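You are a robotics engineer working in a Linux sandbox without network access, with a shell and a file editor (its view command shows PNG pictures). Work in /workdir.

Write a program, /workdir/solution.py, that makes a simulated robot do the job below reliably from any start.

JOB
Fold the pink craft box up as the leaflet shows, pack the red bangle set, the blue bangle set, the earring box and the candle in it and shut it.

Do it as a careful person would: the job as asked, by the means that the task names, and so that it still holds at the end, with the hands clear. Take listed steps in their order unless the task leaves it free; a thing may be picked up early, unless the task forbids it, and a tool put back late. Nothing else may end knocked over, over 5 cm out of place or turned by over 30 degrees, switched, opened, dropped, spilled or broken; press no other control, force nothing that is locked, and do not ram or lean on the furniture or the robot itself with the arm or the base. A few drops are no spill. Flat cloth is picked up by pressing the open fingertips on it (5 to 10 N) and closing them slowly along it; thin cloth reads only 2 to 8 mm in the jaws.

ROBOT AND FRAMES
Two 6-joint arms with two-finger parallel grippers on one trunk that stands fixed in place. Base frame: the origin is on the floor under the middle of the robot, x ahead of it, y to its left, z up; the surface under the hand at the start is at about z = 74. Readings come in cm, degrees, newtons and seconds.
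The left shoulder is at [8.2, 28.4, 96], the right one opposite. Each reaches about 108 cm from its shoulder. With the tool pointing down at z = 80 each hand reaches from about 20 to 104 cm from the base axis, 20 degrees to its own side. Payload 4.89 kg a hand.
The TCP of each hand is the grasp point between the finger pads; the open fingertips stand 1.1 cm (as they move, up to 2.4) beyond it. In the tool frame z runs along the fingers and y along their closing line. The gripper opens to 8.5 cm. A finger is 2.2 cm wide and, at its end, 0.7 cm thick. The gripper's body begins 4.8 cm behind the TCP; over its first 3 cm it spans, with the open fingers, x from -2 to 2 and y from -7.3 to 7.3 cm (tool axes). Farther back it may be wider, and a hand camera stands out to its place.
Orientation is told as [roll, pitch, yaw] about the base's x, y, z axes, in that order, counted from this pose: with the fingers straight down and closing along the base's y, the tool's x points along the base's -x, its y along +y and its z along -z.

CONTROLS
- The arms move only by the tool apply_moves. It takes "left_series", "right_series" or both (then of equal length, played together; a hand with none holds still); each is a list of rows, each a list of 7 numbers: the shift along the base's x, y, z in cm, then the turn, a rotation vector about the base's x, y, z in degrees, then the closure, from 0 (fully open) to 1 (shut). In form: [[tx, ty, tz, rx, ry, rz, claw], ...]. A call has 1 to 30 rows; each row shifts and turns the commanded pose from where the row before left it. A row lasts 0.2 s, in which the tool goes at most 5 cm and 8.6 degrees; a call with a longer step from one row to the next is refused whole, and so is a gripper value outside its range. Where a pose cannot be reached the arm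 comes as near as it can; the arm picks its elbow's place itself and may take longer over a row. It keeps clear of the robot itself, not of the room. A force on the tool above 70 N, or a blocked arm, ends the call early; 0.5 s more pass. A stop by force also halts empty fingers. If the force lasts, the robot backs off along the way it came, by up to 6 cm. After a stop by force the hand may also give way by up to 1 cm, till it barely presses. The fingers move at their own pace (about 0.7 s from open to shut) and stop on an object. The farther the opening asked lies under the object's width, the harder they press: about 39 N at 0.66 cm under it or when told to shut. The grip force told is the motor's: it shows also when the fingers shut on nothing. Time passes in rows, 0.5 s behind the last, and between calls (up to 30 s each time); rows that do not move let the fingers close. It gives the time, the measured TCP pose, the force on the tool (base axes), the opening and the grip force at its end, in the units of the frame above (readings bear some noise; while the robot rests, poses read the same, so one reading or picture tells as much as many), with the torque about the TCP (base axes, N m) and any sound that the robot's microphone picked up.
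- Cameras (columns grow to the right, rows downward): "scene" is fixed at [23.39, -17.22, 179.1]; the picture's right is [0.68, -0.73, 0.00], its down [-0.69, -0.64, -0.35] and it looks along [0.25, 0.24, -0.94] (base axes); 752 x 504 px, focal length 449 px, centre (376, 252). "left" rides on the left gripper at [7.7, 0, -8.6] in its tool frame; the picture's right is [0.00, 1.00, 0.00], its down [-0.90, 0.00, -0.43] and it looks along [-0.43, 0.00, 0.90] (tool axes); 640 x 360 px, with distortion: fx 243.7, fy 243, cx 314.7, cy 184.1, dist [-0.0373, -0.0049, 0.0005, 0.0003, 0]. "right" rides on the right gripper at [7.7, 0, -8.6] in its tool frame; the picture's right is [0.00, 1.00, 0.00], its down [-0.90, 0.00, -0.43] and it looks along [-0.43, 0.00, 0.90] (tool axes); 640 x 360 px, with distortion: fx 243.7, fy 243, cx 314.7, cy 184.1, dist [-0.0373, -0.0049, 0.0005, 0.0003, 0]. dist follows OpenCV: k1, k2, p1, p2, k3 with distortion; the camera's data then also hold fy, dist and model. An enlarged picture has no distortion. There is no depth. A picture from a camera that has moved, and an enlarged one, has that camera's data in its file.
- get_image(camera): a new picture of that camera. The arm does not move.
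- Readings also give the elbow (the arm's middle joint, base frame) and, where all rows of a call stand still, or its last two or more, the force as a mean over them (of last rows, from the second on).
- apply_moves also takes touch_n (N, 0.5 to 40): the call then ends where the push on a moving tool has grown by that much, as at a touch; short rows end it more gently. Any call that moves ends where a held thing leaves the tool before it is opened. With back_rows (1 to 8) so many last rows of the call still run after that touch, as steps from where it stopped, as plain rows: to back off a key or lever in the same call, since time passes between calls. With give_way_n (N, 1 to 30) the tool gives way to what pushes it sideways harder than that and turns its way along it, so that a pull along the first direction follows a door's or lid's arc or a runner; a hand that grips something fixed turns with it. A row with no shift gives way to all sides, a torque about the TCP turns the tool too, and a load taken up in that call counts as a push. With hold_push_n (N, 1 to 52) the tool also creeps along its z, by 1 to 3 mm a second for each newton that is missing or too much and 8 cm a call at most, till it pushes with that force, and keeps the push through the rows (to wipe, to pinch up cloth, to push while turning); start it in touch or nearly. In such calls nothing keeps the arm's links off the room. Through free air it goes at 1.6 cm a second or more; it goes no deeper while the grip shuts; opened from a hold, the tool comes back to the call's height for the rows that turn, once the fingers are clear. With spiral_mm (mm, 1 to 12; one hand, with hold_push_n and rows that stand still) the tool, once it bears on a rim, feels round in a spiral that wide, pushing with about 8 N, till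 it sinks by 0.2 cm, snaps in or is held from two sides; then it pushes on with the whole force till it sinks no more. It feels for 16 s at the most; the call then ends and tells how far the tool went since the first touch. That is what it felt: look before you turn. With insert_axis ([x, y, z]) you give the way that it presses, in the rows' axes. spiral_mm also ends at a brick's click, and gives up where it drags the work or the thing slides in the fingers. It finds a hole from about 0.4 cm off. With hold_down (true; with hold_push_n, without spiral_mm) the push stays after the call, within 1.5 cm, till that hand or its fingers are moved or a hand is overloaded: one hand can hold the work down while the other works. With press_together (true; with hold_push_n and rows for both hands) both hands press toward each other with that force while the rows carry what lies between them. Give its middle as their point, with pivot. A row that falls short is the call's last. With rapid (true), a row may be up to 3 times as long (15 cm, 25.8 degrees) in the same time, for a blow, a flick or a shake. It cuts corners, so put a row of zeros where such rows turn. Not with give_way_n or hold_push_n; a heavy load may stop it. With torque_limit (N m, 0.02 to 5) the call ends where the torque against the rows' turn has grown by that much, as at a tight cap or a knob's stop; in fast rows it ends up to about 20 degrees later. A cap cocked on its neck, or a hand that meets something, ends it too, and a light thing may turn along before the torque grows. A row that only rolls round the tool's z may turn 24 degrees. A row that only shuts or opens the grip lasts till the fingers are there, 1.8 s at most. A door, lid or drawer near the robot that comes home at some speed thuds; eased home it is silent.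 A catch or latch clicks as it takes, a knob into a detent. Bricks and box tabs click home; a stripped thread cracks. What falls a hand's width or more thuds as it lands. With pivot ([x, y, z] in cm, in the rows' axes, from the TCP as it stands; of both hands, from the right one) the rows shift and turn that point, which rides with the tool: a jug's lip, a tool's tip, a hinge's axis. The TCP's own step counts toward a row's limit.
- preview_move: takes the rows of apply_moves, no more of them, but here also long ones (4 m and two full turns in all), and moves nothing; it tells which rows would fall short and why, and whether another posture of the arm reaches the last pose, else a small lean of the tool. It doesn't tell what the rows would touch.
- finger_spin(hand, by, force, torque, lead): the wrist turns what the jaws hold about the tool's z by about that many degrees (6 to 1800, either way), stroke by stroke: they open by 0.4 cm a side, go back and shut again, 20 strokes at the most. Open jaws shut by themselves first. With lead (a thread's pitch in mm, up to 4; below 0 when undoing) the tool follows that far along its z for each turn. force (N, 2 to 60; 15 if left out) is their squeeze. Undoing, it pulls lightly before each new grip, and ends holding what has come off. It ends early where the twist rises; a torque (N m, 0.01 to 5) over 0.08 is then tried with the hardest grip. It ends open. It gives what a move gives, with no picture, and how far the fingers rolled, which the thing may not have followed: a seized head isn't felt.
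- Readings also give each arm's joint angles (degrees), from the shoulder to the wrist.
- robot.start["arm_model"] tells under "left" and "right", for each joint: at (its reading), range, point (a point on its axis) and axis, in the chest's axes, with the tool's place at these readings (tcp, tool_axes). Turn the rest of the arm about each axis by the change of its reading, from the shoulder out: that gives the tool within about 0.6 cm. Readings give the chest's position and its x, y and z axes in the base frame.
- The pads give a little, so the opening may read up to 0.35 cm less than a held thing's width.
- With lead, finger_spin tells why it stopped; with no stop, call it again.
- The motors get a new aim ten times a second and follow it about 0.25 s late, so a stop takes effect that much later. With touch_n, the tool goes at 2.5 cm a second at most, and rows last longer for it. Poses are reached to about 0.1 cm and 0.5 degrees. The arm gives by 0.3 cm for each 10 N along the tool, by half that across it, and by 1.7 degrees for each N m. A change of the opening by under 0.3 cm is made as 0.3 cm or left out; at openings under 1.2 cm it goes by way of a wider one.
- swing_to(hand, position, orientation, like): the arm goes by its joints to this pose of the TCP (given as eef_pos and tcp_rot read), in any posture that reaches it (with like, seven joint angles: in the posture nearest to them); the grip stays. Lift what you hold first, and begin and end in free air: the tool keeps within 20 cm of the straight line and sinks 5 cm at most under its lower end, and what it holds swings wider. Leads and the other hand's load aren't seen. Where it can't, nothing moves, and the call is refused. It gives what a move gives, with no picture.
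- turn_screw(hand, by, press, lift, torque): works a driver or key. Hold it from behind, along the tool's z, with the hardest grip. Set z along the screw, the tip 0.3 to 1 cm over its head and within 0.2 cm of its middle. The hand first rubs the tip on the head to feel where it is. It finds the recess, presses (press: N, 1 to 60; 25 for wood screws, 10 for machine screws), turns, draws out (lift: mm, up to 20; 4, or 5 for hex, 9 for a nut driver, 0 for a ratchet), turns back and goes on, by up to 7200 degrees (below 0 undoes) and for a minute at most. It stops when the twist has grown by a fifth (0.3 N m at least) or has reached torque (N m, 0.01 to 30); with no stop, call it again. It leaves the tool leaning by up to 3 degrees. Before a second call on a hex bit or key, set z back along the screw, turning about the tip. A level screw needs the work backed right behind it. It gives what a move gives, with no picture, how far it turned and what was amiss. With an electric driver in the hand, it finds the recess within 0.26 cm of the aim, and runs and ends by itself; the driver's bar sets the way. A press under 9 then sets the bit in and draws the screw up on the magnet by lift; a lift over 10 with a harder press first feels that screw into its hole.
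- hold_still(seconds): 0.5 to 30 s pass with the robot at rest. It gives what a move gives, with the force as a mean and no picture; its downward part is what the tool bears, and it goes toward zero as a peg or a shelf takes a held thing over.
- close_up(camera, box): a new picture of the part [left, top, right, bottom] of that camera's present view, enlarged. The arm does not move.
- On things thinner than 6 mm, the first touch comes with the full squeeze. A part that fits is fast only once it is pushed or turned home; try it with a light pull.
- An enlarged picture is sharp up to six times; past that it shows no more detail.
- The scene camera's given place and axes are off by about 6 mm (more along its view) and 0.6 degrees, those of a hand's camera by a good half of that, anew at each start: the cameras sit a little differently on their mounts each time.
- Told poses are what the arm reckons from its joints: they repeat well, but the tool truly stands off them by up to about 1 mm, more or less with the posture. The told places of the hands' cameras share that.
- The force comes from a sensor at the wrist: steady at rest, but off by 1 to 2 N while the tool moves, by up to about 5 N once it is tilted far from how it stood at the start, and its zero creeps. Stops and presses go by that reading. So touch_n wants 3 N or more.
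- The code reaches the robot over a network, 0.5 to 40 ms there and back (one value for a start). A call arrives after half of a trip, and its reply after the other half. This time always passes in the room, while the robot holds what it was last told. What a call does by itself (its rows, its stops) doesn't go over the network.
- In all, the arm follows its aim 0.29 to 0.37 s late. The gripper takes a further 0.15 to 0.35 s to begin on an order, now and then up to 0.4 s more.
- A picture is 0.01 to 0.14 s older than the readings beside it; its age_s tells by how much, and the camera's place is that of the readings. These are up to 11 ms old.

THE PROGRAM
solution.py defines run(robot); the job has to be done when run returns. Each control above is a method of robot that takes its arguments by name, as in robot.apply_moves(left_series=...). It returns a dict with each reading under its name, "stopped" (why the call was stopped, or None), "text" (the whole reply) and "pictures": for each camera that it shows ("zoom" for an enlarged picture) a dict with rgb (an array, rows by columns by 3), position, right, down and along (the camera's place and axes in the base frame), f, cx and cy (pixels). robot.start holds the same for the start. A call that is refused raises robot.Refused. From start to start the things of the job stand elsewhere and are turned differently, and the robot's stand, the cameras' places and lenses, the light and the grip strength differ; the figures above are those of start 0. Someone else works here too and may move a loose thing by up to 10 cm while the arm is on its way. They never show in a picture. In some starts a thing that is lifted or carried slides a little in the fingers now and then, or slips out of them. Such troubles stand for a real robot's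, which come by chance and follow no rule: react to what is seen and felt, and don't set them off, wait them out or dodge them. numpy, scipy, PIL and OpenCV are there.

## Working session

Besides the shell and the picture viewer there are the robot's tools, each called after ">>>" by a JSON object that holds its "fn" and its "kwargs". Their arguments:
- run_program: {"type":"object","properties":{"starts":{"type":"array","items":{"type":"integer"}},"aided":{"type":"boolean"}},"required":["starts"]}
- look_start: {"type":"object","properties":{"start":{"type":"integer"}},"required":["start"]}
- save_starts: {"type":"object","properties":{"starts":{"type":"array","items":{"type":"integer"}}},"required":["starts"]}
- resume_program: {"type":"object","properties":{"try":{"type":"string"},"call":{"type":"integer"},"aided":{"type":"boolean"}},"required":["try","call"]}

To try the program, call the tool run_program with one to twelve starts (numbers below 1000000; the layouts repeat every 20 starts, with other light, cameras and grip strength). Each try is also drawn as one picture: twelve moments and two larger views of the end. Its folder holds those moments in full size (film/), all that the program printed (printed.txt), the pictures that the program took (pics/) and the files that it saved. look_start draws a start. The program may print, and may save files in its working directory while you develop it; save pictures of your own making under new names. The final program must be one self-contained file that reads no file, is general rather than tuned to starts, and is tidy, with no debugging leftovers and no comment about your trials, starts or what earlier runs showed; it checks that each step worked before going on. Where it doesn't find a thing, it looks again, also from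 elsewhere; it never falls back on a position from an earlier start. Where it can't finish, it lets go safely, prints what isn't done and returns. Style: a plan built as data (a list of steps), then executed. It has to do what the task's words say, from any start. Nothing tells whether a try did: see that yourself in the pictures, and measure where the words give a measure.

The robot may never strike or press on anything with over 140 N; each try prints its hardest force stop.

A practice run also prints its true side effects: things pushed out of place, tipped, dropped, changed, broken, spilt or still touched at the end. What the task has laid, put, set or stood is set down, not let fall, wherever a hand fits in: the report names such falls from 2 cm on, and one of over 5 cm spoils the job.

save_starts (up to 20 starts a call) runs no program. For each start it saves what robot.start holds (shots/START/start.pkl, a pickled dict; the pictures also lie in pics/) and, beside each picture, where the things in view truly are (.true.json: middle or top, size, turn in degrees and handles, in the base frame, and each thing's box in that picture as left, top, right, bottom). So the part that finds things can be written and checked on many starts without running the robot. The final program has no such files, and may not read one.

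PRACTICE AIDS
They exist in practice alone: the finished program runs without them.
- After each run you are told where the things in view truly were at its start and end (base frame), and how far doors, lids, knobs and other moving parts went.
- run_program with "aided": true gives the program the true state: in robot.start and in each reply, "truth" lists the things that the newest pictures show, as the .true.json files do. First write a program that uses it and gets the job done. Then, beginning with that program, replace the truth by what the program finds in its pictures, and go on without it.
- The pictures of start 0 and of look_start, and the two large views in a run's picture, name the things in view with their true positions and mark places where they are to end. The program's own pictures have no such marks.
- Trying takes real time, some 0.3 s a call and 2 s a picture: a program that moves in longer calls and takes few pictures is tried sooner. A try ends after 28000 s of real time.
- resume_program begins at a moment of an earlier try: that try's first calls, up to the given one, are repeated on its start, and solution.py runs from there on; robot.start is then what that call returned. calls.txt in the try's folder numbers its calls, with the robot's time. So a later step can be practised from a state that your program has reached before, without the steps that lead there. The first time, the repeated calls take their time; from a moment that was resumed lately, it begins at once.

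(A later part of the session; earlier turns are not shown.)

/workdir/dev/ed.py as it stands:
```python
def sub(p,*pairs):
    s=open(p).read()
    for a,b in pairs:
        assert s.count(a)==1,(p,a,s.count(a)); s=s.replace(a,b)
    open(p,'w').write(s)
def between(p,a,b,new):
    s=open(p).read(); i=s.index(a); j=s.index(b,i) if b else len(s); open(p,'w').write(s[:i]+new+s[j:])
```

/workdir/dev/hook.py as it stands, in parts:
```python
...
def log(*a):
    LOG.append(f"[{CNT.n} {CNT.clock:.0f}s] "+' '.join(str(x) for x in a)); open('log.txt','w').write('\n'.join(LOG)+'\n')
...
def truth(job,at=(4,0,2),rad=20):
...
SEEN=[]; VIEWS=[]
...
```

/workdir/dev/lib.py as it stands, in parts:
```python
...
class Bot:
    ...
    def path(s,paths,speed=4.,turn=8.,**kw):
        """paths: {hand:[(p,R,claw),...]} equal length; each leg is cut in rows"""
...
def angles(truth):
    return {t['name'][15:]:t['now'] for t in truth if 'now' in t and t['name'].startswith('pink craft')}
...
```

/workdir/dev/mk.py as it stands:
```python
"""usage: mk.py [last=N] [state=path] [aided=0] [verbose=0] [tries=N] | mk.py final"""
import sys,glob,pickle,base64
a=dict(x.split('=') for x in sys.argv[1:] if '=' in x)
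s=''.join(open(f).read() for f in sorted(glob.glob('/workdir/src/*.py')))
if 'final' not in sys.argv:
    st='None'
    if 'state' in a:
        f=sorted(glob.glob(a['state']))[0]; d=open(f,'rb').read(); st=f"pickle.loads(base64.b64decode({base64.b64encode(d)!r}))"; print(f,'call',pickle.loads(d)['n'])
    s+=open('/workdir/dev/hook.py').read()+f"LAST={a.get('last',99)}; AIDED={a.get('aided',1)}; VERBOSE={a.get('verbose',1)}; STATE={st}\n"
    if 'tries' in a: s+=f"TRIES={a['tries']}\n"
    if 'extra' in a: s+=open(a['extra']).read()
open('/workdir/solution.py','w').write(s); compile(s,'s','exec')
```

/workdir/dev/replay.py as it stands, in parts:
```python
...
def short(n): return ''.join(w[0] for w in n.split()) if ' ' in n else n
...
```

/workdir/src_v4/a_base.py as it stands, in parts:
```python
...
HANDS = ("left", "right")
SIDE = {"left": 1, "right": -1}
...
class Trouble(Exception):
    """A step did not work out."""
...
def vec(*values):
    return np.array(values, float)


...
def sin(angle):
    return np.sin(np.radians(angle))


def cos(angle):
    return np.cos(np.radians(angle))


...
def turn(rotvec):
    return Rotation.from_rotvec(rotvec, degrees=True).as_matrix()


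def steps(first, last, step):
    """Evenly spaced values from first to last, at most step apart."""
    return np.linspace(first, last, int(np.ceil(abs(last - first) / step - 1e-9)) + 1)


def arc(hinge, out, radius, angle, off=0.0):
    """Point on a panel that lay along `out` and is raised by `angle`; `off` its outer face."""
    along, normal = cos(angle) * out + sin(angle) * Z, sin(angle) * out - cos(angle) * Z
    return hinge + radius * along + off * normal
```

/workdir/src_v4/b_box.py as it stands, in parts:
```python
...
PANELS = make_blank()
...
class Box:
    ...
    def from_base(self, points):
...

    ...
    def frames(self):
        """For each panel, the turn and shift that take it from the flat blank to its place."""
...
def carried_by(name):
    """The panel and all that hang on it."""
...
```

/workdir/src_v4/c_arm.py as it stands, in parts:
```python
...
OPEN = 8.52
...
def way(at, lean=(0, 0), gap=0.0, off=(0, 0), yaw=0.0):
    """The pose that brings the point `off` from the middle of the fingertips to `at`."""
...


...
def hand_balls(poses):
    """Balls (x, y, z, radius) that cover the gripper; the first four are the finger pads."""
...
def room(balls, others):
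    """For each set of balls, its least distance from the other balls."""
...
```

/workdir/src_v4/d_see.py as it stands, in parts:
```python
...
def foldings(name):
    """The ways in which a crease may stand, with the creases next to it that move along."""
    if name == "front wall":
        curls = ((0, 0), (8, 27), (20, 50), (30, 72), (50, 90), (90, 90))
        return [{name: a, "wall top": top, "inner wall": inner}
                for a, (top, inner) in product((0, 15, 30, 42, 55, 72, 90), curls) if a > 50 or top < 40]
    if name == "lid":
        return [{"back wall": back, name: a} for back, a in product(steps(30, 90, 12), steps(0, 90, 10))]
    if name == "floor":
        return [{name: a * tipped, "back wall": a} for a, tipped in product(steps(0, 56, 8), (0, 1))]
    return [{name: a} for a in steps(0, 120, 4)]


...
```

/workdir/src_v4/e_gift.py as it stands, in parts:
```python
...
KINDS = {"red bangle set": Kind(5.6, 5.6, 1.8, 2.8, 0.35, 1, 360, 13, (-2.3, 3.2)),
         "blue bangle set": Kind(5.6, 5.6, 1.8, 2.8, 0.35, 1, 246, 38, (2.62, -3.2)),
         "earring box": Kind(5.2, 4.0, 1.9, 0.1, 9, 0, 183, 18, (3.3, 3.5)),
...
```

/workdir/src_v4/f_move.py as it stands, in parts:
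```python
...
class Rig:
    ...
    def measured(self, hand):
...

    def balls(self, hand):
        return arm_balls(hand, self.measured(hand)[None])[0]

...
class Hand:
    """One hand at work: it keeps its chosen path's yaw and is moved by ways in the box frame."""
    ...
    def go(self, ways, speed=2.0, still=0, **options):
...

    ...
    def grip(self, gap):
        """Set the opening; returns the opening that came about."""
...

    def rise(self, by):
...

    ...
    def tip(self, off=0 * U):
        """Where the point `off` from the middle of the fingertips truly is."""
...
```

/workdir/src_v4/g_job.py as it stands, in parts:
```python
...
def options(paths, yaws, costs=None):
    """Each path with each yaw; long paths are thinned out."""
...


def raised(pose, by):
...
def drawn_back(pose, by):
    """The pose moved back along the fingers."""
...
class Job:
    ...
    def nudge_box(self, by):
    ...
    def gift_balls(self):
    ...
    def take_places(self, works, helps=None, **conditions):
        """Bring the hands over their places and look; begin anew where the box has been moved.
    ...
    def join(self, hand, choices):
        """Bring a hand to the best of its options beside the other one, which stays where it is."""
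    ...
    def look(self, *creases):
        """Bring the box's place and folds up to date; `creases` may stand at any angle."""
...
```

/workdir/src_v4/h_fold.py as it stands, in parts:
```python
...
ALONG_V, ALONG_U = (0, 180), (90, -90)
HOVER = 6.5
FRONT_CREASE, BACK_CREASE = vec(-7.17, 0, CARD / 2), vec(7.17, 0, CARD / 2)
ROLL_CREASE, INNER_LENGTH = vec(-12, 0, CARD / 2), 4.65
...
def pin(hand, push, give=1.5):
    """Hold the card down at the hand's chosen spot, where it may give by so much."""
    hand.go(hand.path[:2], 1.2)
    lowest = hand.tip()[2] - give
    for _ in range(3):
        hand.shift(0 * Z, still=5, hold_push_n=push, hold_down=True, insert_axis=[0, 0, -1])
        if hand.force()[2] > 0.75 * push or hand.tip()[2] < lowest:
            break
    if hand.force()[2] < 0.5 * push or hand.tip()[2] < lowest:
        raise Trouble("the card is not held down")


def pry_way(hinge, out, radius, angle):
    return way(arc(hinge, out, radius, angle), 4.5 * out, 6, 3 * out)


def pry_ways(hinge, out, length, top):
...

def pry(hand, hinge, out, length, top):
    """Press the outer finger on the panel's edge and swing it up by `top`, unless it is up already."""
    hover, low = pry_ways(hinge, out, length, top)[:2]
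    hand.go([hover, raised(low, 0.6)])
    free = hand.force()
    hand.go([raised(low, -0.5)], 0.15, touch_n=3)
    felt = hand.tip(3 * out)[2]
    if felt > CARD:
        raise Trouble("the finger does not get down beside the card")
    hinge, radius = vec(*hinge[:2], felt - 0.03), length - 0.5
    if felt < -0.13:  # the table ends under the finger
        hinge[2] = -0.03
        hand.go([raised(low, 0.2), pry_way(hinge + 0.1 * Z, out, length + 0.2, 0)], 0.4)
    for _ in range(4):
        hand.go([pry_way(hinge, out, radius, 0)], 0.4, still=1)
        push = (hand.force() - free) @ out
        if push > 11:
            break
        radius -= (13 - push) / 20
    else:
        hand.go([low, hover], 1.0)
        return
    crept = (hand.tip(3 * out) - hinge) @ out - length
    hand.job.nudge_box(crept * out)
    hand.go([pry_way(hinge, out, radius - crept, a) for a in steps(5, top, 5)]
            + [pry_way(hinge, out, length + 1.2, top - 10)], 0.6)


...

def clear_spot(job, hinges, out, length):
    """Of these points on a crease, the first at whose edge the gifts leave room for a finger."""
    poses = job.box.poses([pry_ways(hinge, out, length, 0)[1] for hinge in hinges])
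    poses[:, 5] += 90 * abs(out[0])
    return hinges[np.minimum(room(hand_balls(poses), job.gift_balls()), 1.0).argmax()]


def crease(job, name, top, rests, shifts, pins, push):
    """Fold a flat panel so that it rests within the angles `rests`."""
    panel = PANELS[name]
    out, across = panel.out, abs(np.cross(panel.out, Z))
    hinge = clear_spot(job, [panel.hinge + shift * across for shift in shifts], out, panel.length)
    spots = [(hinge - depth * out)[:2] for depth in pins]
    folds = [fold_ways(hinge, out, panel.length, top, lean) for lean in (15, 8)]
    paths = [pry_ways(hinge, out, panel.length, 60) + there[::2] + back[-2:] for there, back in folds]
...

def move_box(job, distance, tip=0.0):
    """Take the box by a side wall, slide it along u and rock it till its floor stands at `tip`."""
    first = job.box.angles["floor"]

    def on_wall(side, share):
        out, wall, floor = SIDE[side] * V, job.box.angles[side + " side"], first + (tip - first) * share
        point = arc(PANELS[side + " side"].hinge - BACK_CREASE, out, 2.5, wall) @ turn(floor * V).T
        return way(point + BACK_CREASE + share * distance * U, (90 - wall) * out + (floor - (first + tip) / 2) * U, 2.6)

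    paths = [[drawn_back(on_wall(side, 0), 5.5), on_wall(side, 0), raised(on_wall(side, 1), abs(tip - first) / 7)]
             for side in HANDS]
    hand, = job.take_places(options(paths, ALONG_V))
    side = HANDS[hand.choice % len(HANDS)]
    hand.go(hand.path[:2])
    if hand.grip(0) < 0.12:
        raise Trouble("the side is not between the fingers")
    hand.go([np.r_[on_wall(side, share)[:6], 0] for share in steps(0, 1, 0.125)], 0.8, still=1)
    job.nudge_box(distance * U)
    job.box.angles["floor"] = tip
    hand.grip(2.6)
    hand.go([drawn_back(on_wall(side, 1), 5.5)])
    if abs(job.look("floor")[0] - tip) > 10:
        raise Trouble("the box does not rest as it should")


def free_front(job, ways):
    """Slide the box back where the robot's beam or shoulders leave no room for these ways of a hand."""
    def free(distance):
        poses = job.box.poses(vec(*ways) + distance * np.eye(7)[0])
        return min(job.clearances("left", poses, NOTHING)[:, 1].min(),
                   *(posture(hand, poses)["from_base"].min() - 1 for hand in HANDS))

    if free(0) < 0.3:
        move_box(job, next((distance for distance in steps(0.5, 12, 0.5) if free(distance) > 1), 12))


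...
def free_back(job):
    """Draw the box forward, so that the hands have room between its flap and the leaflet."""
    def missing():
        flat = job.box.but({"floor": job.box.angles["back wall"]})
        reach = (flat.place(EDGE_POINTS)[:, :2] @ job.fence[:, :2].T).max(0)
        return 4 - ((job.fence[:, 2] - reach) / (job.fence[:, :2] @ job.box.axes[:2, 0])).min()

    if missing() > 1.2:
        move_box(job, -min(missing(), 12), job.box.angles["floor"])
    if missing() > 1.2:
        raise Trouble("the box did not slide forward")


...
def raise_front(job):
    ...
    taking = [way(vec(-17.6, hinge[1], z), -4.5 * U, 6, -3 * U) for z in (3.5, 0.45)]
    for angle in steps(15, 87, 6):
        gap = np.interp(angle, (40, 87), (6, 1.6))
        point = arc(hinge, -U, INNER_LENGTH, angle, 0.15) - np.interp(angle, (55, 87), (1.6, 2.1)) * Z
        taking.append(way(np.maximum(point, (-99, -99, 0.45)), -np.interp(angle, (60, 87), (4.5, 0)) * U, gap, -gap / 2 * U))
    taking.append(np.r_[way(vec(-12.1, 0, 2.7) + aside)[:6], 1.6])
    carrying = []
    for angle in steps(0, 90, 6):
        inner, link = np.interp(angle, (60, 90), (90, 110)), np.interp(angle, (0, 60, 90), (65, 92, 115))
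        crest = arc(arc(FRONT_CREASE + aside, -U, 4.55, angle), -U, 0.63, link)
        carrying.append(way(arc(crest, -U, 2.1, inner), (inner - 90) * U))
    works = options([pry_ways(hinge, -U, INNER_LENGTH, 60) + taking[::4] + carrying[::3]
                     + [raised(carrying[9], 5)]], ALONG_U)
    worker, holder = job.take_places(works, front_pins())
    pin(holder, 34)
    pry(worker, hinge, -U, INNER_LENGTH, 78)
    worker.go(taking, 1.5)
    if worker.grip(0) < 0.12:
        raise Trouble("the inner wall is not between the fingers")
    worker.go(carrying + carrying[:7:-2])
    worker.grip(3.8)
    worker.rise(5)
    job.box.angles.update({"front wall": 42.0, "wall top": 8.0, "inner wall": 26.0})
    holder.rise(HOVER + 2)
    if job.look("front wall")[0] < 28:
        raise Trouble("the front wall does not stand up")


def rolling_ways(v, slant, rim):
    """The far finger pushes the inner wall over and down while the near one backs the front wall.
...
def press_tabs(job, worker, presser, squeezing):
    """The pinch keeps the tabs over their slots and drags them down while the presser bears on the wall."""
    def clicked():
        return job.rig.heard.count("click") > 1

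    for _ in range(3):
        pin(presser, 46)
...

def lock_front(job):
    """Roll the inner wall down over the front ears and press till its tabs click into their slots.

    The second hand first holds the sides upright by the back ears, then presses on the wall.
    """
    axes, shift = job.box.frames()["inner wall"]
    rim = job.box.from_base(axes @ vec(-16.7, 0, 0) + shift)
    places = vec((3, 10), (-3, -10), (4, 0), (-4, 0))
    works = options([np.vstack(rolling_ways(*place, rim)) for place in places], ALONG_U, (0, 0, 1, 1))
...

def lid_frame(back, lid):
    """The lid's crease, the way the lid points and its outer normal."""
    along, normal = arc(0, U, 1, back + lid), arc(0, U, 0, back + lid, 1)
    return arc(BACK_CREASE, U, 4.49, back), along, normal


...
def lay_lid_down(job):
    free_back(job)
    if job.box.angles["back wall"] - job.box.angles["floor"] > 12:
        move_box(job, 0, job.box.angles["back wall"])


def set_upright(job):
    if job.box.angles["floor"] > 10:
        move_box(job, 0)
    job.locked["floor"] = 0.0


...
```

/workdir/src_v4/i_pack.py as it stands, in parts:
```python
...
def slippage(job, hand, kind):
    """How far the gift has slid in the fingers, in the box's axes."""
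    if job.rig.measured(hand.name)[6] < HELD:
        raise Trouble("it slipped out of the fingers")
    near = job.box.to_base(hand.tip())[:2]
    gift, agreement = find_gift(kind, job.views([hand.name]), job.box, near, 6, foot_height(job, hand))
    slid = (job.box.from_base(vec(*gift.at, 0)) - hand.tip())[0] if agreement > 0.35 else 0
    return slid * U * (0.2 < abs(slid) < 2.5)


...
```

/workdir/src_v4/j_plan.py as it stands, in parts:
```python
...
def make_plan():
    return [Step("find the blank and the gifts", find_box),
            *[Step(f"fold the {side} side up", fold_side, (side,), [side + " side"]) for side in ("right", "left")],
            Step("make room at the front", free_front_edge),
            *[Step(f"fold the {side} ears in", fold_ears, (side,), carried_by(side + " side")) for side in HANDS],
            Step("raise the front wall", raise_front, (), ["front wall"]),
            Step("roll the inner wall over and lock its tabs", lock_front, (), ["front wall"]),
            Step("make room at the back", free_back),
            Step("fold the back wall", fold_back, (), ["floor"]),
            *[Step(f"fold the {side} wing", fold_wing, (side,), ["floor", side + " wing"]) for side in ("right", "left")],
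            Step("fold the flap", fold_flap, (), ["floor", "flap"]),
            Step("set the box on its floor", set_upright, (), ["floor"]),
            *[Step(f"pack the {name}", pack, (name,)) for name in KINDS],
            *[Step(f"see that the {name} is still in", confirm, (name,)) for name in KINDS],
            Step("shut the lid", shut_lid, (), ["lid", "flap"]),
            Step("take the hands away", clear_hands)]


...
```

```bash
cd /workdir && python - <<'EOF'
exec(open('dev/ed.py').read())
sub('src/h_fold.py',
("""np.interp(angle, (0, 60, 90), (65, 92, 115))""","""np.interp(angle, (0, 60, 90), (0, 88, 115))"""),
("""    for _ in range(3):
        pin(presser, 46)
        for _ in range(4):
            if not clicked():
                worker.shift(-0.4 * Z, 0.2, still=2)
        worker.grip(1.5)
        presser.rise(3)
        if clicked():
            return True
        worker.go([np.r_[squeezing[:6], 1.5], squeezing], still=5)
    return False
""","""    for _ in range(3):
        pin(presser, 46)
        for _ in range(4):
            if not job.rig.clicked():
                worker.shift(-0.4 * Z, 0.2, still=2)
        presser.rise(3)
        if job.rig.clicked():
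            break
        worker.grip(1.5)
        worker.go([np.r_[squeezing[:6], 1.5], squeezing], still=5)
"""),
("""    def clicked():
        return job.rig.heard.count("click") > 1

""",""),
)
between('src/h_fold.py','def lock_front(job):','def lid_frame',
'''def inner_rim(job):
    """Where the inner wall's cut edge stands."""
    axes, shift = job.box.frames()["inner wall"]
    return job.box.from_base(axes @ vec(-16.7, 0, 0) + shift)


def roll_inner_wall(job):
    """Roll the inner wall down over the front ears and press till its tabs click into their slots.

    The second hand first holds the sides upright by the back ears, then presses on the wall.
    """
    places = vec((3, 10), (-3, -10), (4, 0), (-4, 0))
    works = options([np.vstack(rolling_ways(*place, inner_rim(job))) for place in places], ALONG_U, (0, 0, 1, 1))
    leans = vec(8, 13, 18)
    holds = options([[way((6.9, 0, z), lean * U, OPEN) for z in (9.5, 4.7)] for lean in leans], ALONG_V, leans / 12)
    slants = [(s * v, lean * vec(cos(towards), s * sin(towards)), lean / 25 + cos(towards))
              for s, v, lean, towards in product((1, -1), (4.5, 6), (18, 25, 32), (90, 60, 30))]
    presses = options([[way((-6.6, v, z), lean) for z in (8, 5.8)] for v, lean, _ in slants],
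                      ALONG_U + ALONG_V, [cost for _, _, cost in slants])
    try:
        worker, helper = job.take_places(works, holds, later=presses, both_touch=True)
    except NoRoom:
        move_box(job, 2.5 * U)
        worker, helper = job.take_places(works, holds, later=presses, both_touch=True)
    rolling, closing, squeezing = rolling_ways(*places[worker.choice % len(places)], inner_rim(job))
    pin(helper, 18, give=3)
    if inner_rim(job)[2] > 2:
        worker.go(rolling[:2])
        worker.go(rolling[2:5], 1.0, still=1)
        worker.go(rolling[5:], 0.35)
    else:
        worker.go([raised(closing[0], 8), raised(closing[0], 3)])
    job.box.angles.update({"front wall": 90.0, "wall top": 70.0, "inner wall": 110.0})
    worker.go(closing, 0.3, still=2)
    worker.go(squeezing[:1], 0.3, still=5)
    worker.go(np.linspace(*squeezing, 5), still=2)
    if job.rig.measured(worker.name)[6] > 1.5:
        raise Trouble("the inner wall does not come down")
    helper.rise(HOVER + 1)
    helper = job.join(helper.name, presses)
    press_tabs(job, worker, helper, squeezing[1])
    helper.rise(4)
    worker.grip(2.5)
    worker.rise(8)


def lock_front(job):
    if not job.rig.clicked():
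        roll_inner_wall(job)
    square = dict.fromkeys(["front wall", "wall top", "inner wall", *carried_by("left side")[:2],
                            *carried_by("right side")[:2]], 90.0)
    job.box.angles.update(square)
    if job.look("front wall")[0] < 80:
        job.rig.heard = ""
    if not job.rig.clicked():
        raise Trouble("the tabs did not click home")
    job.locked = square


''')
between('src/h_fold.py','def move_box(job','def free_front(job','''def move_box(job, by=0 * U, tip=0.0):
    """Take the box by a side wall, slide it and rock it till its floor stands at `tip`."""
    first = job.box.angles["floor"]

    def on_wall(side, share):
        out, wall, floor = SIDE[side] * V, job.box.angles[side + " side"], first + (tip - first) * share
        point = arc(PANELS[side + " side"].hinge - BACK_CREASE, out, 2.5, wall) @ turn(floor * V).T
        return way(point + BACK_CREASE + share * by, (90 - wall) * out + (floor - (first + tip) / 2) * U, 2.6)

    paths = [[drawn_back(on_wall(side, 0), 5.5), on_wall(side, 0), raised(on_wall(side, 1), abs(tip - first) / 7)]
             for side in HANDS]
    hand, = job.take_places(options(paths, ALONG_V))
    side = HANDS[hand.choice % len(HANDS)]
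    hand.go(hand.path[:2])
    if hand.grip(0) < 0.12:
        raise Trouble("the side is not between the fingers")
    hand.go([np.r_[on_wall(side, share)[:6], 0] for share in steps(0, 1, 0.125)], 0.8, still=1)
    hand.grip(2.6)
    hand.go([drawn_back(on_wall(side, 1), 5.5)])
    job.nudge_box(by)
    job.box.angles["floor"] = tip
    job.look(*["floor"] * (job.box.angles["back wall"] > 20))
    if abs(job.box.angles["floor"] - tip) > 10:
        raise Trouble("the box does not rest as it should")


''')
sub('src/h_fold.py',
("move_box(job, next((distance for distance in steps(0.5, 12, 0.5) if free(distance) > 1), 12))","move_box(job, next((distance for distance in steps(0.5, 12, 0.5) if free(distance) > 1), 12) * U)"),
("move_box(job, -min(missing(), 12), job.box.angles[\"floor\"])","move_box(job, -min(missing(), 12) * U, job.box.angles[\"floor\"])"),
("move_box(job, 0, job.box.angles[\"back wall\"])","move_box(job, tip=job.box.angles[\"back wall\"])"),
("        move_box(job, 0)\n","        move_box(job)\n"),
('''def clear_spot(job, hinges, out, length):
    """Of these points on a crease, the first at whose edge the gifts leave room for a finger."""
    poses = job.box.poses([pry_ways(hinge, out, length, 0)[1] for hinge in hinges])
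    poses[:, 5] += 90 * abs(out[0])
    return hinges[np.minimum(room(hand_balls(poses), job.gift_balls()), 1.0).argmax()]
''','''def clear_spot(job, hinges, out, length):
    """Of these points on a crease, the first at whose edge the gifts leave room for a finger.

    Where they leave none, the box is slid away from them if it has a side to be taken by.
    """
    def rooms():
        poses = job.box.poses([pry_ways(hinge, out, length, 0)[1] for hinge in hinges])
        poses[:, 5] += 90 * abs(out[0])
        return np.minimum(room(hand_balls(poses), job.gift_balls()), 1.0)

    if rooms().max() < 0.2 and job.box.angles["right side"] > 60:
        move_box(job, (rooms().max() - 1.5) * out, job.box.angles["floor"])
    return hinges[rooms().argmax()]
'''))
sub('src/f_move.py',('''    def balls(self, hand):''','''    def clicked(self):
        """Whether both tabs have been heard going home."""
        return self.heard.count("click") > 1

    def balls(self, hand):'''))
sub('src/d_see.py',("curls = ((0, 0), (8, 27), (20, 50), (30, 72), (50, 90), (90, 90))","curls = ((0, 0), (8, 27), (30, 10), (20, 50), (50, 45), (30, 72), (72, 62), (50, 90), (90, 90))"),
("if a > 50 or top < 40]","if a > 50 or top + inner < 110]"))
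sub('src/j_plan.py',('lock_front, (), ["front wall"]),','lock_front, (), ["front wall", "left side", "right side"]),'))
sub('src/e_gift.py',("(2.62, -3.2)","(2.85, -3.2)"))
sub('src/i_pack.py',("(0.2 < abs(slid) < 2.5)","(0.4 < abs(slid) < 2.5)"))
EOF
grep -n "nudge_box" src/*.py; ls runs/049_start41/state6* runs/049_start44/state6*; python dev/mk.py last=7 state='runs/049_start41/state6_*'
```

```text
src/g_job.py:58:    def nudge_box(self, by):
src/h_fold.py:67:    hand.job.nudge_box(crept * out)
src/h_fold.py:197:    job.nudge_box(by)
runs/049_start41/state6_98.pkl
runs/049_start44/state6_97.pkl
runs/049_start41/state6_98.pkl call 98
```

>>> {"fn": "resume_program", "kwargs": {"try": "049_start41", "call": 98, "aided": true}}

```text
start 41: the program ran to its end; ended at 337 s after 94 calls; force stops 0; side effects: none; picture: runs/050_start41/film.png
truly, at the start (base frame, cm): pink craft box middle [52.0, -4.5, 74.1], turned -52.0 degrees; bangle set middle [34.7, 10.6, 74.9], turned -149.0 degrees; pink craft box inside top [52.1, -4.4, 74.3], turned -52.0 degrees; bangle set middle [74.4, -8.1, 74.9], turned -34.0 degrees; earring box middle [47.0, 18.8, 74.9], turned 150.0 degrees; candle middle [67.8, -16.0, 74.9], turned 177.0 degrees; craft box leaflet middle [84.8, 28.2, 87.3], turned -45.0 degrees; pink craft box left lid wing middle [60.7, 14.4, 74.1], turned to 0.0 degrees (shut 90.0, open 0.0); pink craft box lid flap middle [73.0, 12.1, 74.1], turned to 0.0 degrees (shut 90.0, open 0.0); pink craft box right front ear middle [50.9, -18.7, 74.1], turned to -0.0 degrees (shut 90.0, open 0.0); pink craft box left back ear middle [52.9, 9.4, 74.1], turned to 0.0 degrees (shut 90.0, open 0.0); pink craft box lid middle [66.3, 6.8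, 74.1], turned to -0.0 degrees (shut 90.0, open 0.0); pink craft box inner wall middle [40.6, -13.6, 74.1], turned to -0.0 degrees (shut 90.0, open 0.0); pink craft box wall top middle [42.6, -12.0, 74.1], turned to -0.0 degrees (shut 90.0, open 0.0); pink craft box right side middle [58.5, -12.7, 74.1], turned to 0.0 degrees (shut 90.0, open 0.0); pink craft box front wall middle [44.6, -10.4, 74.1], turned to -0.0 degrees (shut 90.0, open 0.0)
truly, at the end (base frame, cm): pink craft box middle [52.9, -5.3, 74.1], turned -51.0 degrees; bangle set middle [34.7, 10.6, 74.9], turned -149.0 degrees; pink craft box inside top [53.0, -5.2, 74.3], turned -51.0 degrees; bangle set middle [74.4, -8.1, 74.9], turned -34.0 degrees; earring box middle [47.0, 18.8, 74.9], turned 150.0 degrees; candle middle [67.8, -16.0, 74.9], turned 177.0 degrees; pink craft box wall top middle [47.6, -9.7, 78.7], turned to 90.1 degrees (shut 90.0, open 0.0); pink craft box inner wall middle [47.9, -9.4, 76.4], turned to 89.0 degrees (shut 90.0, open 0.0); pink craft box front wall middle [47.3, -9.9, 76.4], turned to 89.4 degrees (shut 90.0, open 0.0); pink craft box left side middle [47.7, 0.9, 76.4], turned to 91.3 degrees (shut 90.0, open 0.0); pink craft box right side middle [58.0, -11.6, 76.4], turned to 91.2 degrees (shut 90.0, open 0.0); pink craft box left back ear middle [54.7, 3.4, 76.3], turned to 88.6 degrees (shut 90.0, open 0.0); pink craft box right back ear middle [61.9, -5.1, 76.3], turned to 84.8 degrees (shut 90.0, open 0.0); pink craft box back wall middle [60.2, 0.7, 74.1], turned to 0.0 degrees (shut 90.0, open 0.0); pink craft box lid middle [67.0, 6.3, 74.2], turned to -0.0 degrees (shut 90.0, open 0.0); pink craft box left lid wing middle [61.3, 13.8, 74.1], turned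 to -0.0 degrees (shut 90.0, open 0.0)
truly, parts that move: pink craft box left lid wing turns from 90 (shut) to 0 (open) degrees: 0 at the start, 0 to 0 on the way, -0 at the end; pink craft box lid flap turns from 90 (shut) to 0 (open) degrees: 0 at the start, 0 to 0 on the way, 0 at the end; pink craft box right front ear turns from 90 (shut) to 0 (open) degrees: -0 at the start, -6.8 to 126.8 on the way, 89.6 at the end; pink craft box left back ear turns from 90 (shut) to 0 (open) degrees: 0 at the start, -10.1 to 156.2 on the way, 88.6 at the end; pink craft box lid turns from 90 (shut) to 0 (open) degrees: -0 at the start, -0.3 to -0 on the way, -0 at the end; pink craft box inner wall turns from 90 (shut) to 0 (open) degrees: -0 at the start, -0.1 to 110.9 on the way, 89 at the end; pink craft box wall top turns from 90 (shut) to 0 (open) degrees: -0 at the start, -0 to 98.2 on the way, 90.1 at the end; pink craft box right side turns from 90 (shut) to 0 (open) degrees: 0 at the start, 0 to 138 on the way, 91.2 at the end
roll the inner wall over and lock its tabs: the inner wall does not come down
look again: the box is not seen where it should be
roll the inner wall over and lock its tabs: the inner wall does not come down
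The box is folded, packed and shut.
```

```bash
cd /workdir && grep -v gift runs/050_start41/log.txt | cut -c1-200 | sed -n '10,56p'
```

```text
[109 205s]    mv r 4 [-13.97  -0.02   2.15] F [-0.01 -0.5   0.  ] w 6.0 0.0
[110 207s]    mv r 3 [-13.47   0.     2.06] F [-7.84 -0.56  0.3 ] w 6.2 4.0
[111 208s]    mv r 2 [-13.33   0.03   2.  ] F [-11.18  -1.23   0.2 ] w 6.28 5.3
[112 212s]    mv r 19 [-11.29   0.04   7.44] F [ 0.11 -0.34 -0.7 ] w 6.0 0.0
[113 217s]    mv r 20 [-12.07   0.03   5.11] F [-2.17 -0.96  0.5 ] w 1.68 0.7
[114 218s]    mv r 3 [-12.04  -0.01   5.1 ] F [0.18 0.88 1.5 ] w 0.28 16.0
[115 224s]    mv r 22 [-9.89 -0.02  8.92] F [ 3.11  0.22 -5.1 ] w 0.28 16.2
[116 226s]    mv r 3 [-9.91 -0.02  8.89] F [-0.5   0.01  0.2 ] w 3.8 1.1
[117 227s]    mv r 3 [-9.87 -0.12 13.9 ] F [-0.03 -0.36 -0.8 ] w 3.8 0.0
[118 229s]    mv l 4 [5.49 0.03 9.89] F [-0.71 -1.22  0.  ] w 0.0 17.4
[121 229s]  look ['fw'] [52.59 -4.57 38.55] err [ 0.06 -0.11 -0.03] fw=42/42 wt=9/29 iw=27/6 ls=70/70 lfe=83/84 lbe=89/89 rs=66/68 rfe=82/83 rbe=84/87
[121 229s] STEP 7 roll the inner wall over and lock its tabs real 318
[121 229s]  plan r [-16.48  -3.28  12.16 -15.   -10.    90.     5.2 ] l [  7.05   0.    10.54   8.     0.   180.     8.52] 0.2s
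[122 237s]    mv r 26 [-16.46  -3.24  12.12] F [-0.03 -1.   -0.9 ] w 5.28 0.0
[123 239s]    mv l 6 [ 7.06 -0.02 10.59] F [-0.25  0.33  0.  ] w 8.52 0.0
[126 239s]  look [] [52.68 -4.65 38.5 ] err [ 0.03  0.01 -0.01] fw=44/42 wt=9/29 iw=25/6 ls=69/70 lfe=84 lbe=88/89 rs=69/68 rfe=84/83 rbe=87/87
[127 241s]    mv l 6 [7.09 0.01 5.85] F [-0.45  0.23  4.3 ] w 8.64 0.4
[128 243s]    mv l 6 [7.08 0.02 4.42] F [-0.28 -0.67  7.2 ] w 8.8 0.0
[129 245s]    mv l 6 [7.13 0.01 4.07] F [ 0.71  2.5  17.3 ] w 8.8 0.0
[130 246s]    mv r 4 [-16.6   -3.2    7.67] F [-0.53 -0.99 -0.5 ] w 5.28 0.1
[131 249s]    mv r 11 [-7.87 -3.1   6.94] F [-1.37 -2.36 -0.7 ] w 5.28 0.1
[132 252s]    mv r 8 [-6.33 -3.3   5.97] F [2.43 0.49 5.4 ] w 3.88 2.5
[133 254s]    mv r 10 [-6.23 -3.42  4.58] F [ 2.84 -0.6   5.7 ] w 2.32 2.5
[134 256s]    mv r 7 [-6.52 -3.34  4.59] F [7.35 2.33 1.5 ] w 2.24 17.7
[135 258s]    mv r 7 [-6.72 -3.34  4.62] F [5.92 0.53 5.7 ] w 1.88 15.3
[135 258s] TROUBLE the inner wall does not come down
[136 260s]    mv l 3 [7.04 0.06 9.17] F [-0.84  0.54  0.2 ] w 8.52 0.0
[137 262s]    mv r 3 [-6.81 -3.38  4.69] F [ 0.52 -0.8   2.1 ] w 2.88 0.9
[138 263s]    mv r 3 [-6.89 -3.4  10.96] F [-0.2  -0.73 -1.1 ] w 3.0 1.6
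[142 263s]  look ['fw', 'ls', 'rs'] [52.68 -4.65 38.5 ] err  fw=90/86 wt=70/80 iw=110/49 ls=69/88 lfe=84/89 lbe=88/84 rs=69/88 rfe=84/89 rbe=87/81
[142 263s] STEP 7 roll the inner wall over and lock its tabs real 378
[142 263s]  plan r [-15.37  -3.28  12.16 -15.   -10.    90.     5.2 ] l [  7.05   0.    10.54   8.     0.   180.     8.52] 0.2s
[143 269s]    mv r 4 [-15.34  -3.22  12.18] F [ 0.11 -0.98 -1.  ] w 5.24 0.0
[144 270s]    mv l 2 [ 7.09 -0.05 10.57] F [-0.64 -0.    0.1 ] w 8.52 0.1
[147 270s]  look [] [51.84 -5.84 38.38] err [ 0.01  0.04 -0.32] fw=92/50 wt=70/55 iw=110/34 ls=72/74 lfe=84/84 lbe=85/84 rs=74 rfe=85/83 rbe=81/81
[147 270s]  plan r [-15.37  -3.28  12.16 -15.   -10.    90.     5.2 ] l [  7.05   0.    10.54   8.     0.   180.     8.52] 0.2s
[148 271s]    mv r 2 [-15.39  -3.26  12.22] F [ 0.6  -0.86 -0.4 ] w 5.24 0.0
[149 272s]    mv l 2 [ 6.98  0.06 10.53] F [-0.52  0.15  0.3 ] w 8.52 0.0
[152 272s]  look [] [51.83 -5.89 38.51] err [ 0.07  0.06 -0.38] fw=92/50 wt=70/55 iw=110/34 ls=73/74 lfe=83 lbe=84/84 rs=74/73 rfe=85/83 rbe=81/81
[153 275s]    mv l 6 [ 7.11 -0.02  5.89] F [0.12 0.16 4.3 ] w 8.56 0.3
[154 277s]    mv l 6 [ 7.11 -0.04  4.43] F [-0.2  -0.09  6.8 ] w 8.8 0.0
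[155 278s]    mv l 6 [ 7.16 -0.11  4.23] F [-0.    1.92 18.4 ] w 8.8 0.2
[156 281s]    mv r 8 [-6.08 -3.48  8.08] F [-0.31 -1.03  0.9 ] w 3.16 0.0
[157 285s]    mv r 18 [-6.28 -3.42  4.53] F [-1.9  -0.15  8.2 ] w 4.2 5.6
[158 287s]    mv r 7 [-6.66 -3.45  4.45] F [ 0.31 -0.25  3.  ] w 4.16 6.0
[159 289s]    mv r 7 [-6.97 -3.44  4.36] F [-0.61 -1.56  2.7 ] w 4.2 5.9
[159 289s] TROUBLE the inner wall does not come down
```

```bash
cd /workdir && python - <<'EOF'
exec(open('dev/ed.py').read())
sub('src/h_fold.py',
("""    worker.go(carrying + carrying[:7:-2])
""","""    worker.go(carrying[:1], 0.3, still=2)
    worker.go(carrying[1:] + carrying[:7:-2])
"""))
EOF
cat > /tmp/x1.py <<'EOF'
_go=Hand.go
def go(self,ways,*a,**k):
    r=_go(self,ways,*a,**k)
    if DBG[0] and AIDED:
        SEEN.clear(); tp,ang=truth(self.job); log('      truth',{short(n):round(x) for n,x in ang.items() if n in('front wall','wall top','inner wall')})
    return r
Hand.go=go; DBG=[1]
EOF
python dev/mk.py last=6 state='runs/049_start41/state6_*' extra=/tmp/x1.py
```

```text
runs/049_start41/state6_98.pkl call 98
```

>>> {"fn": "resume_program", "kwargs": {"try": "049_start41", "call": 98, "aided": true}}

```text
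start 41: the program ran to its end; ended at 233 s after 34 calls; force stops 0; side effects: none; picture: runs/051_start41/film.png
truly, at the start (base frame, cm): pink craft box middle [52.0, -4.5, 74.1], turned -52.0 degrees; bangle set middle [34.7, 10.6, 74.9], turned -149.0 degrees; pink craft box inside top [52.1, -4.4, 74.3], turned -52.0 degrees; bangle set middle [74.4, -8.1, 74.9], turned -34.0 degrees; earring box middle [47.0, 18.8, 74.9], turned 150.0 degrees; candle middle [67.8, -16.0, 74.9], turned 177.0 degrees; craft box leaflet middle [84.8, 28.2, 87.3], turned -45.0 degrees; pink craft box left lid wing middle [60.7, 14.4, 74.1], turned to 0.0 degrees (shut 90.0, open 0.0); pink craft box lid flap middle [73.0, 12.1, 74.1], turned to 0.0 degrees (shut 90.0, open 0.0); pink craft box right front ear middle [50.9, -18.7, 74.1], turned to -0.0 degrees (shut 90.0, open 0.0); pink craft box left back ear middle [52.9, 9.4, 74.1], turned to 0.0 degrees (shut 90.0, open 0.0); pink craft box lid middle [66.3, 6.8, 74.1], turned to -0.0 degrees (shut 90.0, open 0.0); pink craft box inner wall middle [40.6, -13.6, 74.1], turned to -0.0 degrees (shut 90.0, open 0.0); pink craft box wall top middle [42.6, -12.0, 74.1], turned to -0.0 degrees (shut 90.0, open 0.0); pink craft box right side middle [58.5, -12.7, 74.1], turned to 0.0 degrees (shut 90.0, open 0.0); pink craft box front wall middle [44.6, -10.4, 74.1], turned to -0.0 degrees (shut 90.0, open 0.0)
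truly, at the end (base frame, cm): pink craft box middle [52.7, -4.6, 74.1], turned -52.0 degrees; bangle set middle [34.7, 10.6, 74.9], turned -149.0 degrees; pink craft box inside top [52.8, -4.5, 74.3], turned -52.0 degrees; bangle set middle [74.4, -8.1, 74.9], turned -34.0 degrees; earring box middle [47.0, 18.8, 74.9], turned 150.0 degrees; candle middle [67.8, -16.0, 74.9], turned 177.0 degrees; pink craft box inner wall middle [44.0, -11.5, 80.0], turned to 5.6 degrees (shut 90.0, open 0.0); pink craft box left back ear middle [54.1, 4.8, 77.1], turned to 88.6 degrees (shut 90.0, open 0.0); pink craft box right back ear middle [62.3, -5.5, 77.2], turned to 87.2 degrees (shut 90.0, open 0.0); pink craft box wall top middle [44.4, -11.2, 77.5], turned to 31.0 degrees (shut 90.0, open 0.0); pink craft box back wall middle [60.1, 1.3, 74.2], turned to 0.2 degrees (shut 90.0, open 0.0); pink craft box front wall middle [45.8, -10.1, 75.7], turned to 42.0 degrees (shut 90.0, open 0.0); pink craft box left front ear middle [43.2, -4.1, 77.2], turned to 83.6 degrees (shut 90.0, open 0.0); pink craft box right front ear middle [51.0, -14.0, 77.3], turned to 83.0 degrees (shut 90.0, open 0.0); pink craft box left side middle [47.2, 2.4, 76.3], turned to 70.1 degrees (shut 90.0, open 0.0); pink craft box right side middle [58.3, -11.7, 76.3], turned to 67.9 degrees (shut 90.0, open 0.0)
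truly, parts that move: pink craft box left lid wing turns from 90 (shut) to 0 (open) degrees: 0 at the start, 0 to 0 on the way, 0 at the end; pink craft box lid flap turns from 90 (shut) to 0 (open) degrees: 0 at the start, 0 to 0 on the way, 0 at the end; pink craft box right front ear turns from 90 (shut) to 0 (open) degrees: -0 at the start, -0 to 83.1 on the way, 83 at the end; pink craft box left back ear turns from 90 (shut) to 0 (open) degrees: 0 at the start, 0 to 88.6 on the way, 88.6 at the end; pink craft box lid turns from 90 (shut) to 0 (open) degrees: -0 at the start, -0 to -0 on the way, -0 at the end; pink craft box inner wall turns from 90 (shut) to 0 (open) degrees: -0 at the start, -0.1 to 19 on the way, 5.6 at the end; pink craft box wall top turns from 90 (shut) to 0 (open) degrees: -0 at the start, -0 to 67.3 on the way, 31 at the end; pink craft box right side turns from 90 (shut) to 0 (open) degrees: 0 at the start, 0 to 68 on the way, 67.9 at the end
The box is folded, packed and shut.
```

```bash
cd /workdir && grep -v gift runs/051_start41/log.txt | cut -c1-160 | sed -n '8,56p'
```

```text
[107 202s]    mv l 6 [5.96 0.03 2.72] F [-5.47  5.98 33.4 ] w 0.0 10.8
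[108 203s]    mv r 4 [-14.65   0.05   2.71] F [-0.12 -0.16  0.6 ] w 6.0 0.0
[109 203s]       truth {'iw': 0, 'wt': 0, 'fw': 0}
[110 206s]    mv r 8 [-14.69   0.01   1.83] F [-0.17 -0.38 -0.1 ] w 6.0 0.1
[111 206s]       truth {'iw': 0, 'wt': 0, 'fw': 0}
[112 207s]    mv r 4 [-14.01   0.04   2.13] F [-0.05 -0.22  0.1 ] w 6.0 0.1
[113 207s]       truth {'iw': 0, 'wt': 0, 'fw': 0}
[114 208s]    mv r 3 [-13.52   0.05   2.02] F [-7.56 -0.53  0.2 ] w 6.2 3.5
[115 208s]       truth {'iw': 0, 'wt': 0, 'fw': 0}
[116 210s]    mv r 2 [-13.34   0.03   1.96] F [-11.51  -0.21   0.7 ] w 6.28 6.0
[117 210s]       truth {'iw': 0, 'wt': 0, 'fw': 0}
[118 214s]    mv r 19 [-11.31   0.09   7.42] F [ 0.41 -0.45 -0.8 ] w 6.0 0.0
[119 214s]       truth {'iw': 4, 'wt': 25, 'fw': 0}
[120 219s]    mv r 20 [-12.13   0.03   5.06] F [-2.39 -0.28  1.6 ] w 1.64 0.9
[121 219s]       truth {'iw': 14, 'wt': 59, 'fw': 6}
[122 221s]    mv r 3 [-12.01   0.03   5.04] F [ 0.15 -1.26  1.6 ] w 0.32 16.2
[123 222s]    mv r 4 [-12.14   0.05   4.7 ] F [ 4.58 -0.18  2.4 ] w 0.32 15.9
[124 222s]       truth {'iw': 19, 'wt': 67, 'fw': 2}
[125 227s]    mv r 21 [-9.88  0.04  8.91] F [ 2.83 -0.45 -4.9 ] w 0.32 16.1
[126 227s]       truth {'iw': 5, 'wt': 27, 'fw': 54}
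[127 230s]    mv r 3 [-9.89 -0.    8.84] F [-0.19 -0.24 -0.2 ] w 3.8 0.1
[128 231s]    mv r 3 [-9.96 -0.01 13.85] F [-0.03 -0.36 -0.5 ] w 3.8 0.0
[129 232s]    mv l 4 [5.51 0.04 9.99] F [-0.13 -1.3  -0.6 ] w 0.0 17.1
[132 232s]  look ['fw'] [52.57 -4.52 38.49] err [ 0.07 -0.16 -0.26] fw=43/42 wt=10/31 iw=28/6 ls=70/70 lfe=84/84 lbe=88/89 rs=65/68 rfe=83/83 rbe=84/87
[132 232s] END real 95
```

```bash
cd /workdir && cat > /tmp/x2.py <<'EOF'
_go=Hand.go
def go(self,ways,*a,**k):
    if 15<=len(ways)<=17 and a==(0.6,):
        for i in range(0,len(ways),2):
            r=_go(self,ways[i:i+2],*a,**k)
            SEEN.clear(); tp,ang=truth(self.job); log('      truth',{short(n):round(x) for n,x in ang.items() if n in('front wall','wall top','inner wall')},None if tp is None else self.job.box.from_base(vec(*tp[:2],0)),self.tip(-3*U))
        raise SystemExit
    return _go(self,ways,*a,**k)
Hand.go=go
EOF
python dev/mk.py last=6 state='runs/049_start41/state6_*' extra=/tmp/x2.py
```

```text
runs/049_start41/state6_98.pkl call 98
```

>>> {"fn": "resume_program", "kwargs": {"try": "049_start41", "call": 98, "aided": true}}

```text
start 41: the program ran to its end; ended at 218 s after 31 calls; force stops 0; side effects: craft box is still touched; picture: runs/052_start41/film.png
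truly, at the start (base frame, cm): pink craft box middle [52.0, -4.5, 74.1], turned -52.0 degrees; bangle set middle [34.7, 10.6, 74.9], turned -149.0 degrees; pink craft box inside top [52.1, -4.4, 74.3], turned -52.0 degrees; bangle set middle [74.4, -8.1, 74.9], turned -34.0 degrees; earring box middle [47.0, 18.8, 74.9], turned 150.0 degrees; candle middle [67.8, -16.0, 74.9], turned 177.0 degrees; craft box leaflet middle [84.8, 28.2, 87.3], turned -45.0 degrees; pink craft box left lid wing middle [60.7, 14.4, 74.1], turned to 0.0 degrees (shut 90.0, open 0.0); pink craft box lid flap middle [73.0, 12.1, 74.1], turned to 0.0 degrees (shut 90.0, open 0.0); pink craft box right front ear middle [50.9, -18.7, 74.1], turned to -0.0 degrees (shut 90.0, open 0.0); pink craft box left back ear middle [52.9, 9.4, 74.1], turned to 0.0 degrees (shut 90.0, open 0.0); pink craft box lid middle [66.3, 6.8, 74.1], turned to -0.0 degrees (shut 90.0, open 0.0); pink craft box inner wall middle [40.6, -13.6, 74.1], turned to -0.0 degrees (shut 90.0, open 0.0); pink craft box wall top middle [42.6, -12.0, 74.1], turned to -0.0 degrees (shut 90.0, open 0.0); pink craft box right side middle [58.5, -12.7, 74.1], turned to 0.0 degrees (shut 90.0, open 0.0); pink craft box front wall middle [44.6, -10.4, 74.1], turned to -0.0 degrees (shut 90.0, open 0.0)
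truly, at the end (base frame, cm): pink craft box middle [52.7, -4.6, 74.1], turned -52.0 degrees; bangle set middle [34.7, 10.6, 74.9], turned -149.0 degrees; pink craft box inside top [52.9, -4.5, 74.3], turned -52.0 degrees; bangle set middle [74.4, -8.1, 74.9], turned -34.0 degrees; earring box middle [47.0, 18.8, 74.9], turned 150.0 degrees; candle middle [67.8, -16.0, 74.9], turned 177.0 degrees; pink craft box back wall middle [60.1, 1.3, 74.1], turned to 0.2 degrees (shut 90.0, open 0.0); pink craft box left back ear middle [54.1, 4.8, 77.1], turned to 88.6 degrees (shut 90.0, open 0.0); pink craft box inner wall middle [41.6, -13.4, 75.5], turned to 4.5 degrees (shut 90.0, open 0.0); pink craft box right back ear middle [62.3, -5.5, 77.2], turned to 87.2 degrees (shut 90.0, open 0.0); pink craft box wall top middle [43.3, -12.0, 74.3], turned to 24.9 degrees (shut 90.0, open 0.0); pink craft box front wall middle [45.3, -10.4, 74.1], turned to -0.1 degrees (shut 90.0, open 0.0); pink craft box left front ear middle [43.3, -4.1, 77.2], turned to 83.5 degrees (shut 90.0, open 0.0); pink craft box right front ear middle [51.1, -14.0, 77.3], turned to 83.0 degrees (shut 90.0, open 0.0); pink craft box left side middle [47.2, 2.4, 76.3], turned to 70.1 degrees (shut 90.0, open 0.0); pink craft box right side middle [58.3, -11.6, 76.2], turned to 68.0 degrees (shut 90.0, open 0.0)
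truly, parts that move: pink craft box left lid wing turns from 90 (shut) to 0 (open) degrees: 0 at the start, 0 to 0 on the way, 0 at the end; pink craft box lid flap turns from 90 (shut) to 0 (open) degrees: 0 at the start, 0 to 0 on the way, 0 at the end; pink craft box right front ear turns from 90 (shut) to 0 (open) degrees: -0 at the start, -0 to 83.1 on the way, 83 at the end; pink craft box left back ear turns from 90 (shut) to 0 (open) degrees: 0 at the start, 0 to 88.6 on the way, 88.6 at the end; pink craft box lid turns from 90 (shut) to 0 (open) degrees: -0 at the start, -0 to -0 on the way, -0 at the end; pink craft box inner wall turns from 90 (shut) to 0 (open) degrees: -0 at the start, -0.1 to 18.2 on the way, 4.5 at the end; pink craft box wall top turns from 90 (shut) to 0 (open) degrees: -0 at the start, -0 to 56.8 on the way, 24.9 at the end; pink craft box right side turns from 90 (shut) to 0 (open) degrees: 0 at the start, 0 to 68 on the way, 68 at the end
```

```bash
cd /workdir && grep -v gift runs/052_start41/log.txt | cut -c1-160 | sed -n '8,56p'
```

```text
[107 201s]    mv r 4 [-14.71   0.1    2.71] F [ 0.25 -0.33  0.1 ] w 6.0 0.1
[108 203s]    mv r 8 [-14.69  -0.     1.83] F [-0.34 -0.11  0.2 ] w 6.0 0.1
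[109 205s]    mv r 4 [-14.02   0.1    2.12] F [-0.12 -0.8   0.  ] w 6.0 0.1
[110 206s]    mv r 3 [-13.49   0.07   2.02] F [-8.02 -0.79  0.  ] w 6.2 4.0
[111 207s]    mv r 2 [-13.33   0.1    2.02] F [-11.77  -1.01   1.5 ] w 6.28 5.7
[112 208s]    mv r 2 [-13.71   0.1    2.65] F [-9.57 -0.97 -0.3 ] w 6.24 5.2
[113 208s]       truth {'iw': 2, 'wt': 3, 'fw': 1} [ -0.16  -0.11 -74.06] [-16.59   0.1    0.66]
[114 209s]    mv r 2 [-13.54   0.1    3.44] F [-9.7  -2.27  0.7 ] w 6.28 4.8
[115 209s]       truth {'iw': 6, 'wt': 6, 'fw': 3} [ -0.1   -0.1  -74.06] [-16.41   0.09   1.46]
[116 211s]    mv r 2 [-13.23   0.12   4.13] F [-10.74  -0.68   1.5 ] w 6.32 6.0
[117 211s]       truth {'iw': 10, 'wt': 10, 'fw': 3} [ -0.07  -0.13 -74.06] [-16.1    0.12   2.16]
[118 212s]    mv r 2 [-12.87   0.12   4.78] F [-11.03  -1.85   2.4 ] w 6.32 6.4
[119 212s]       truth {'iw': 14, 'wt': 15, 'fw': 4} [ -0.07  -0.13 -74.06] [-15.75   0.11   2.81]
[120 213s]    mv r 2 [-12.24   0.12   5.4 ] F [-8.81  0.47  3.2 ] w 6.28 4.8
[121 213s]       truth {'iw': 17, 'wt': 28, 'fw': 0} [ -0.05  -0.14 -74.06] [-15.11   0.11   3.42]
[122 214s]    mv r 2 [-11.58   0.13   5.9 ] F [-9.35 -0.38  6.2 ] w 6.32 6.3
[123 214s]       truth {'iw': 18, 'wt': 38, 'fw': 0} [ -0.05  -0.14 -74.06] [-14.46   0.13   3.93]
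[124 216s]    mv r 2 [-10.95   0.12   6.33] F [-8.2   0.11  8.1 ] w 6.32 5.8
[125 216s]       truth {'iw': 18, 'wt': 46, 'fw': 0} [ -0.05  -0.14 -74.06] [-13.83   0.11   4.37]
[126 217s]    mv r 2 [-10.14   0.12   6.69] F [-7.15  0.31 11.5 ] w 6.32 5.9
[127 217s]       truth {'iw': 18, 'wt': 57, 'fw': 0} [ -0.05  -0.14 -74.06] [-13.02   0.12   4.73]
[128 218s]    mv r 3 [-11.39   0.09   7.47] F [-0.25 -0.31 -0.9 ] w 6.04 0.1
[129 218s]       truth {'iw': 4, 'wt': 25, 'fw': 0} [ -0.05  -0.14 -74.06] [-14.23   0.09   5.39]
```

```bash
cd /workdir && python - <<'EOF'
exec(open('dev/ed.py').read())
sub('src/h_fold.py',
("""    worker.go(carrying[:1], 0.3, still=2)
    worker.go(carrying[1:] + carrying[:7:-2])
""","""    worker.go(carrying + carrying[:7:-2])
"""),
("""np.interp(angle, (0, 60, 90), (0, 88, 115))""","""np.interp(angle, (0, 60, 90), (65, 92, 115))"""),
('''def pry(hand, hinge, out, length, top):
    """Press the outer finger on the panel's edge and swing it up by `top`, unless it is up already."""''',
'''def pry(hand, hinge, out, length, top, bite=0.0):
    """Press the outer finger on the panel's edge and swing it up by `top`, unless it is up already.

    With `bite` it presses harder on the way, so that of two creases side by side the nearer one folds.
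    """'''),
("""    hand.go([pry_way(hinge, out, radius - crept, a) for a in steps(5, top, 5)]
""","""    hand.go([pry_way(hinge, out, radius - crept - bite * min(a / 30, 1), a) for a in steps(5, top, 5)]
"""),
("pry(worker, hinge, -U, INNER_LENGTH, 78)","pry(worker, hinge, -U, INNER_LENGTH, 78, bite=0.45)"),
("""        raise Trouble("the inner wall does not come down")
""","""        worker.go((rolling + closing)[::-1], 0.8)
        job.box.angles.update({"front wall": 42.0, "wall top": 50.0, "inner wall": 45.0})
        raise Trouble("the inner wall does not come down")
"""))
EOF
sed -i 's/raise SystemExit/return r/' /tmp/x2.py; python dev/mk.py last=7 state='runs/049_start41/state6_*' extra=/tmp/x2.py
```

```text
runs/049_start41/state6_98.pkl call 98
```

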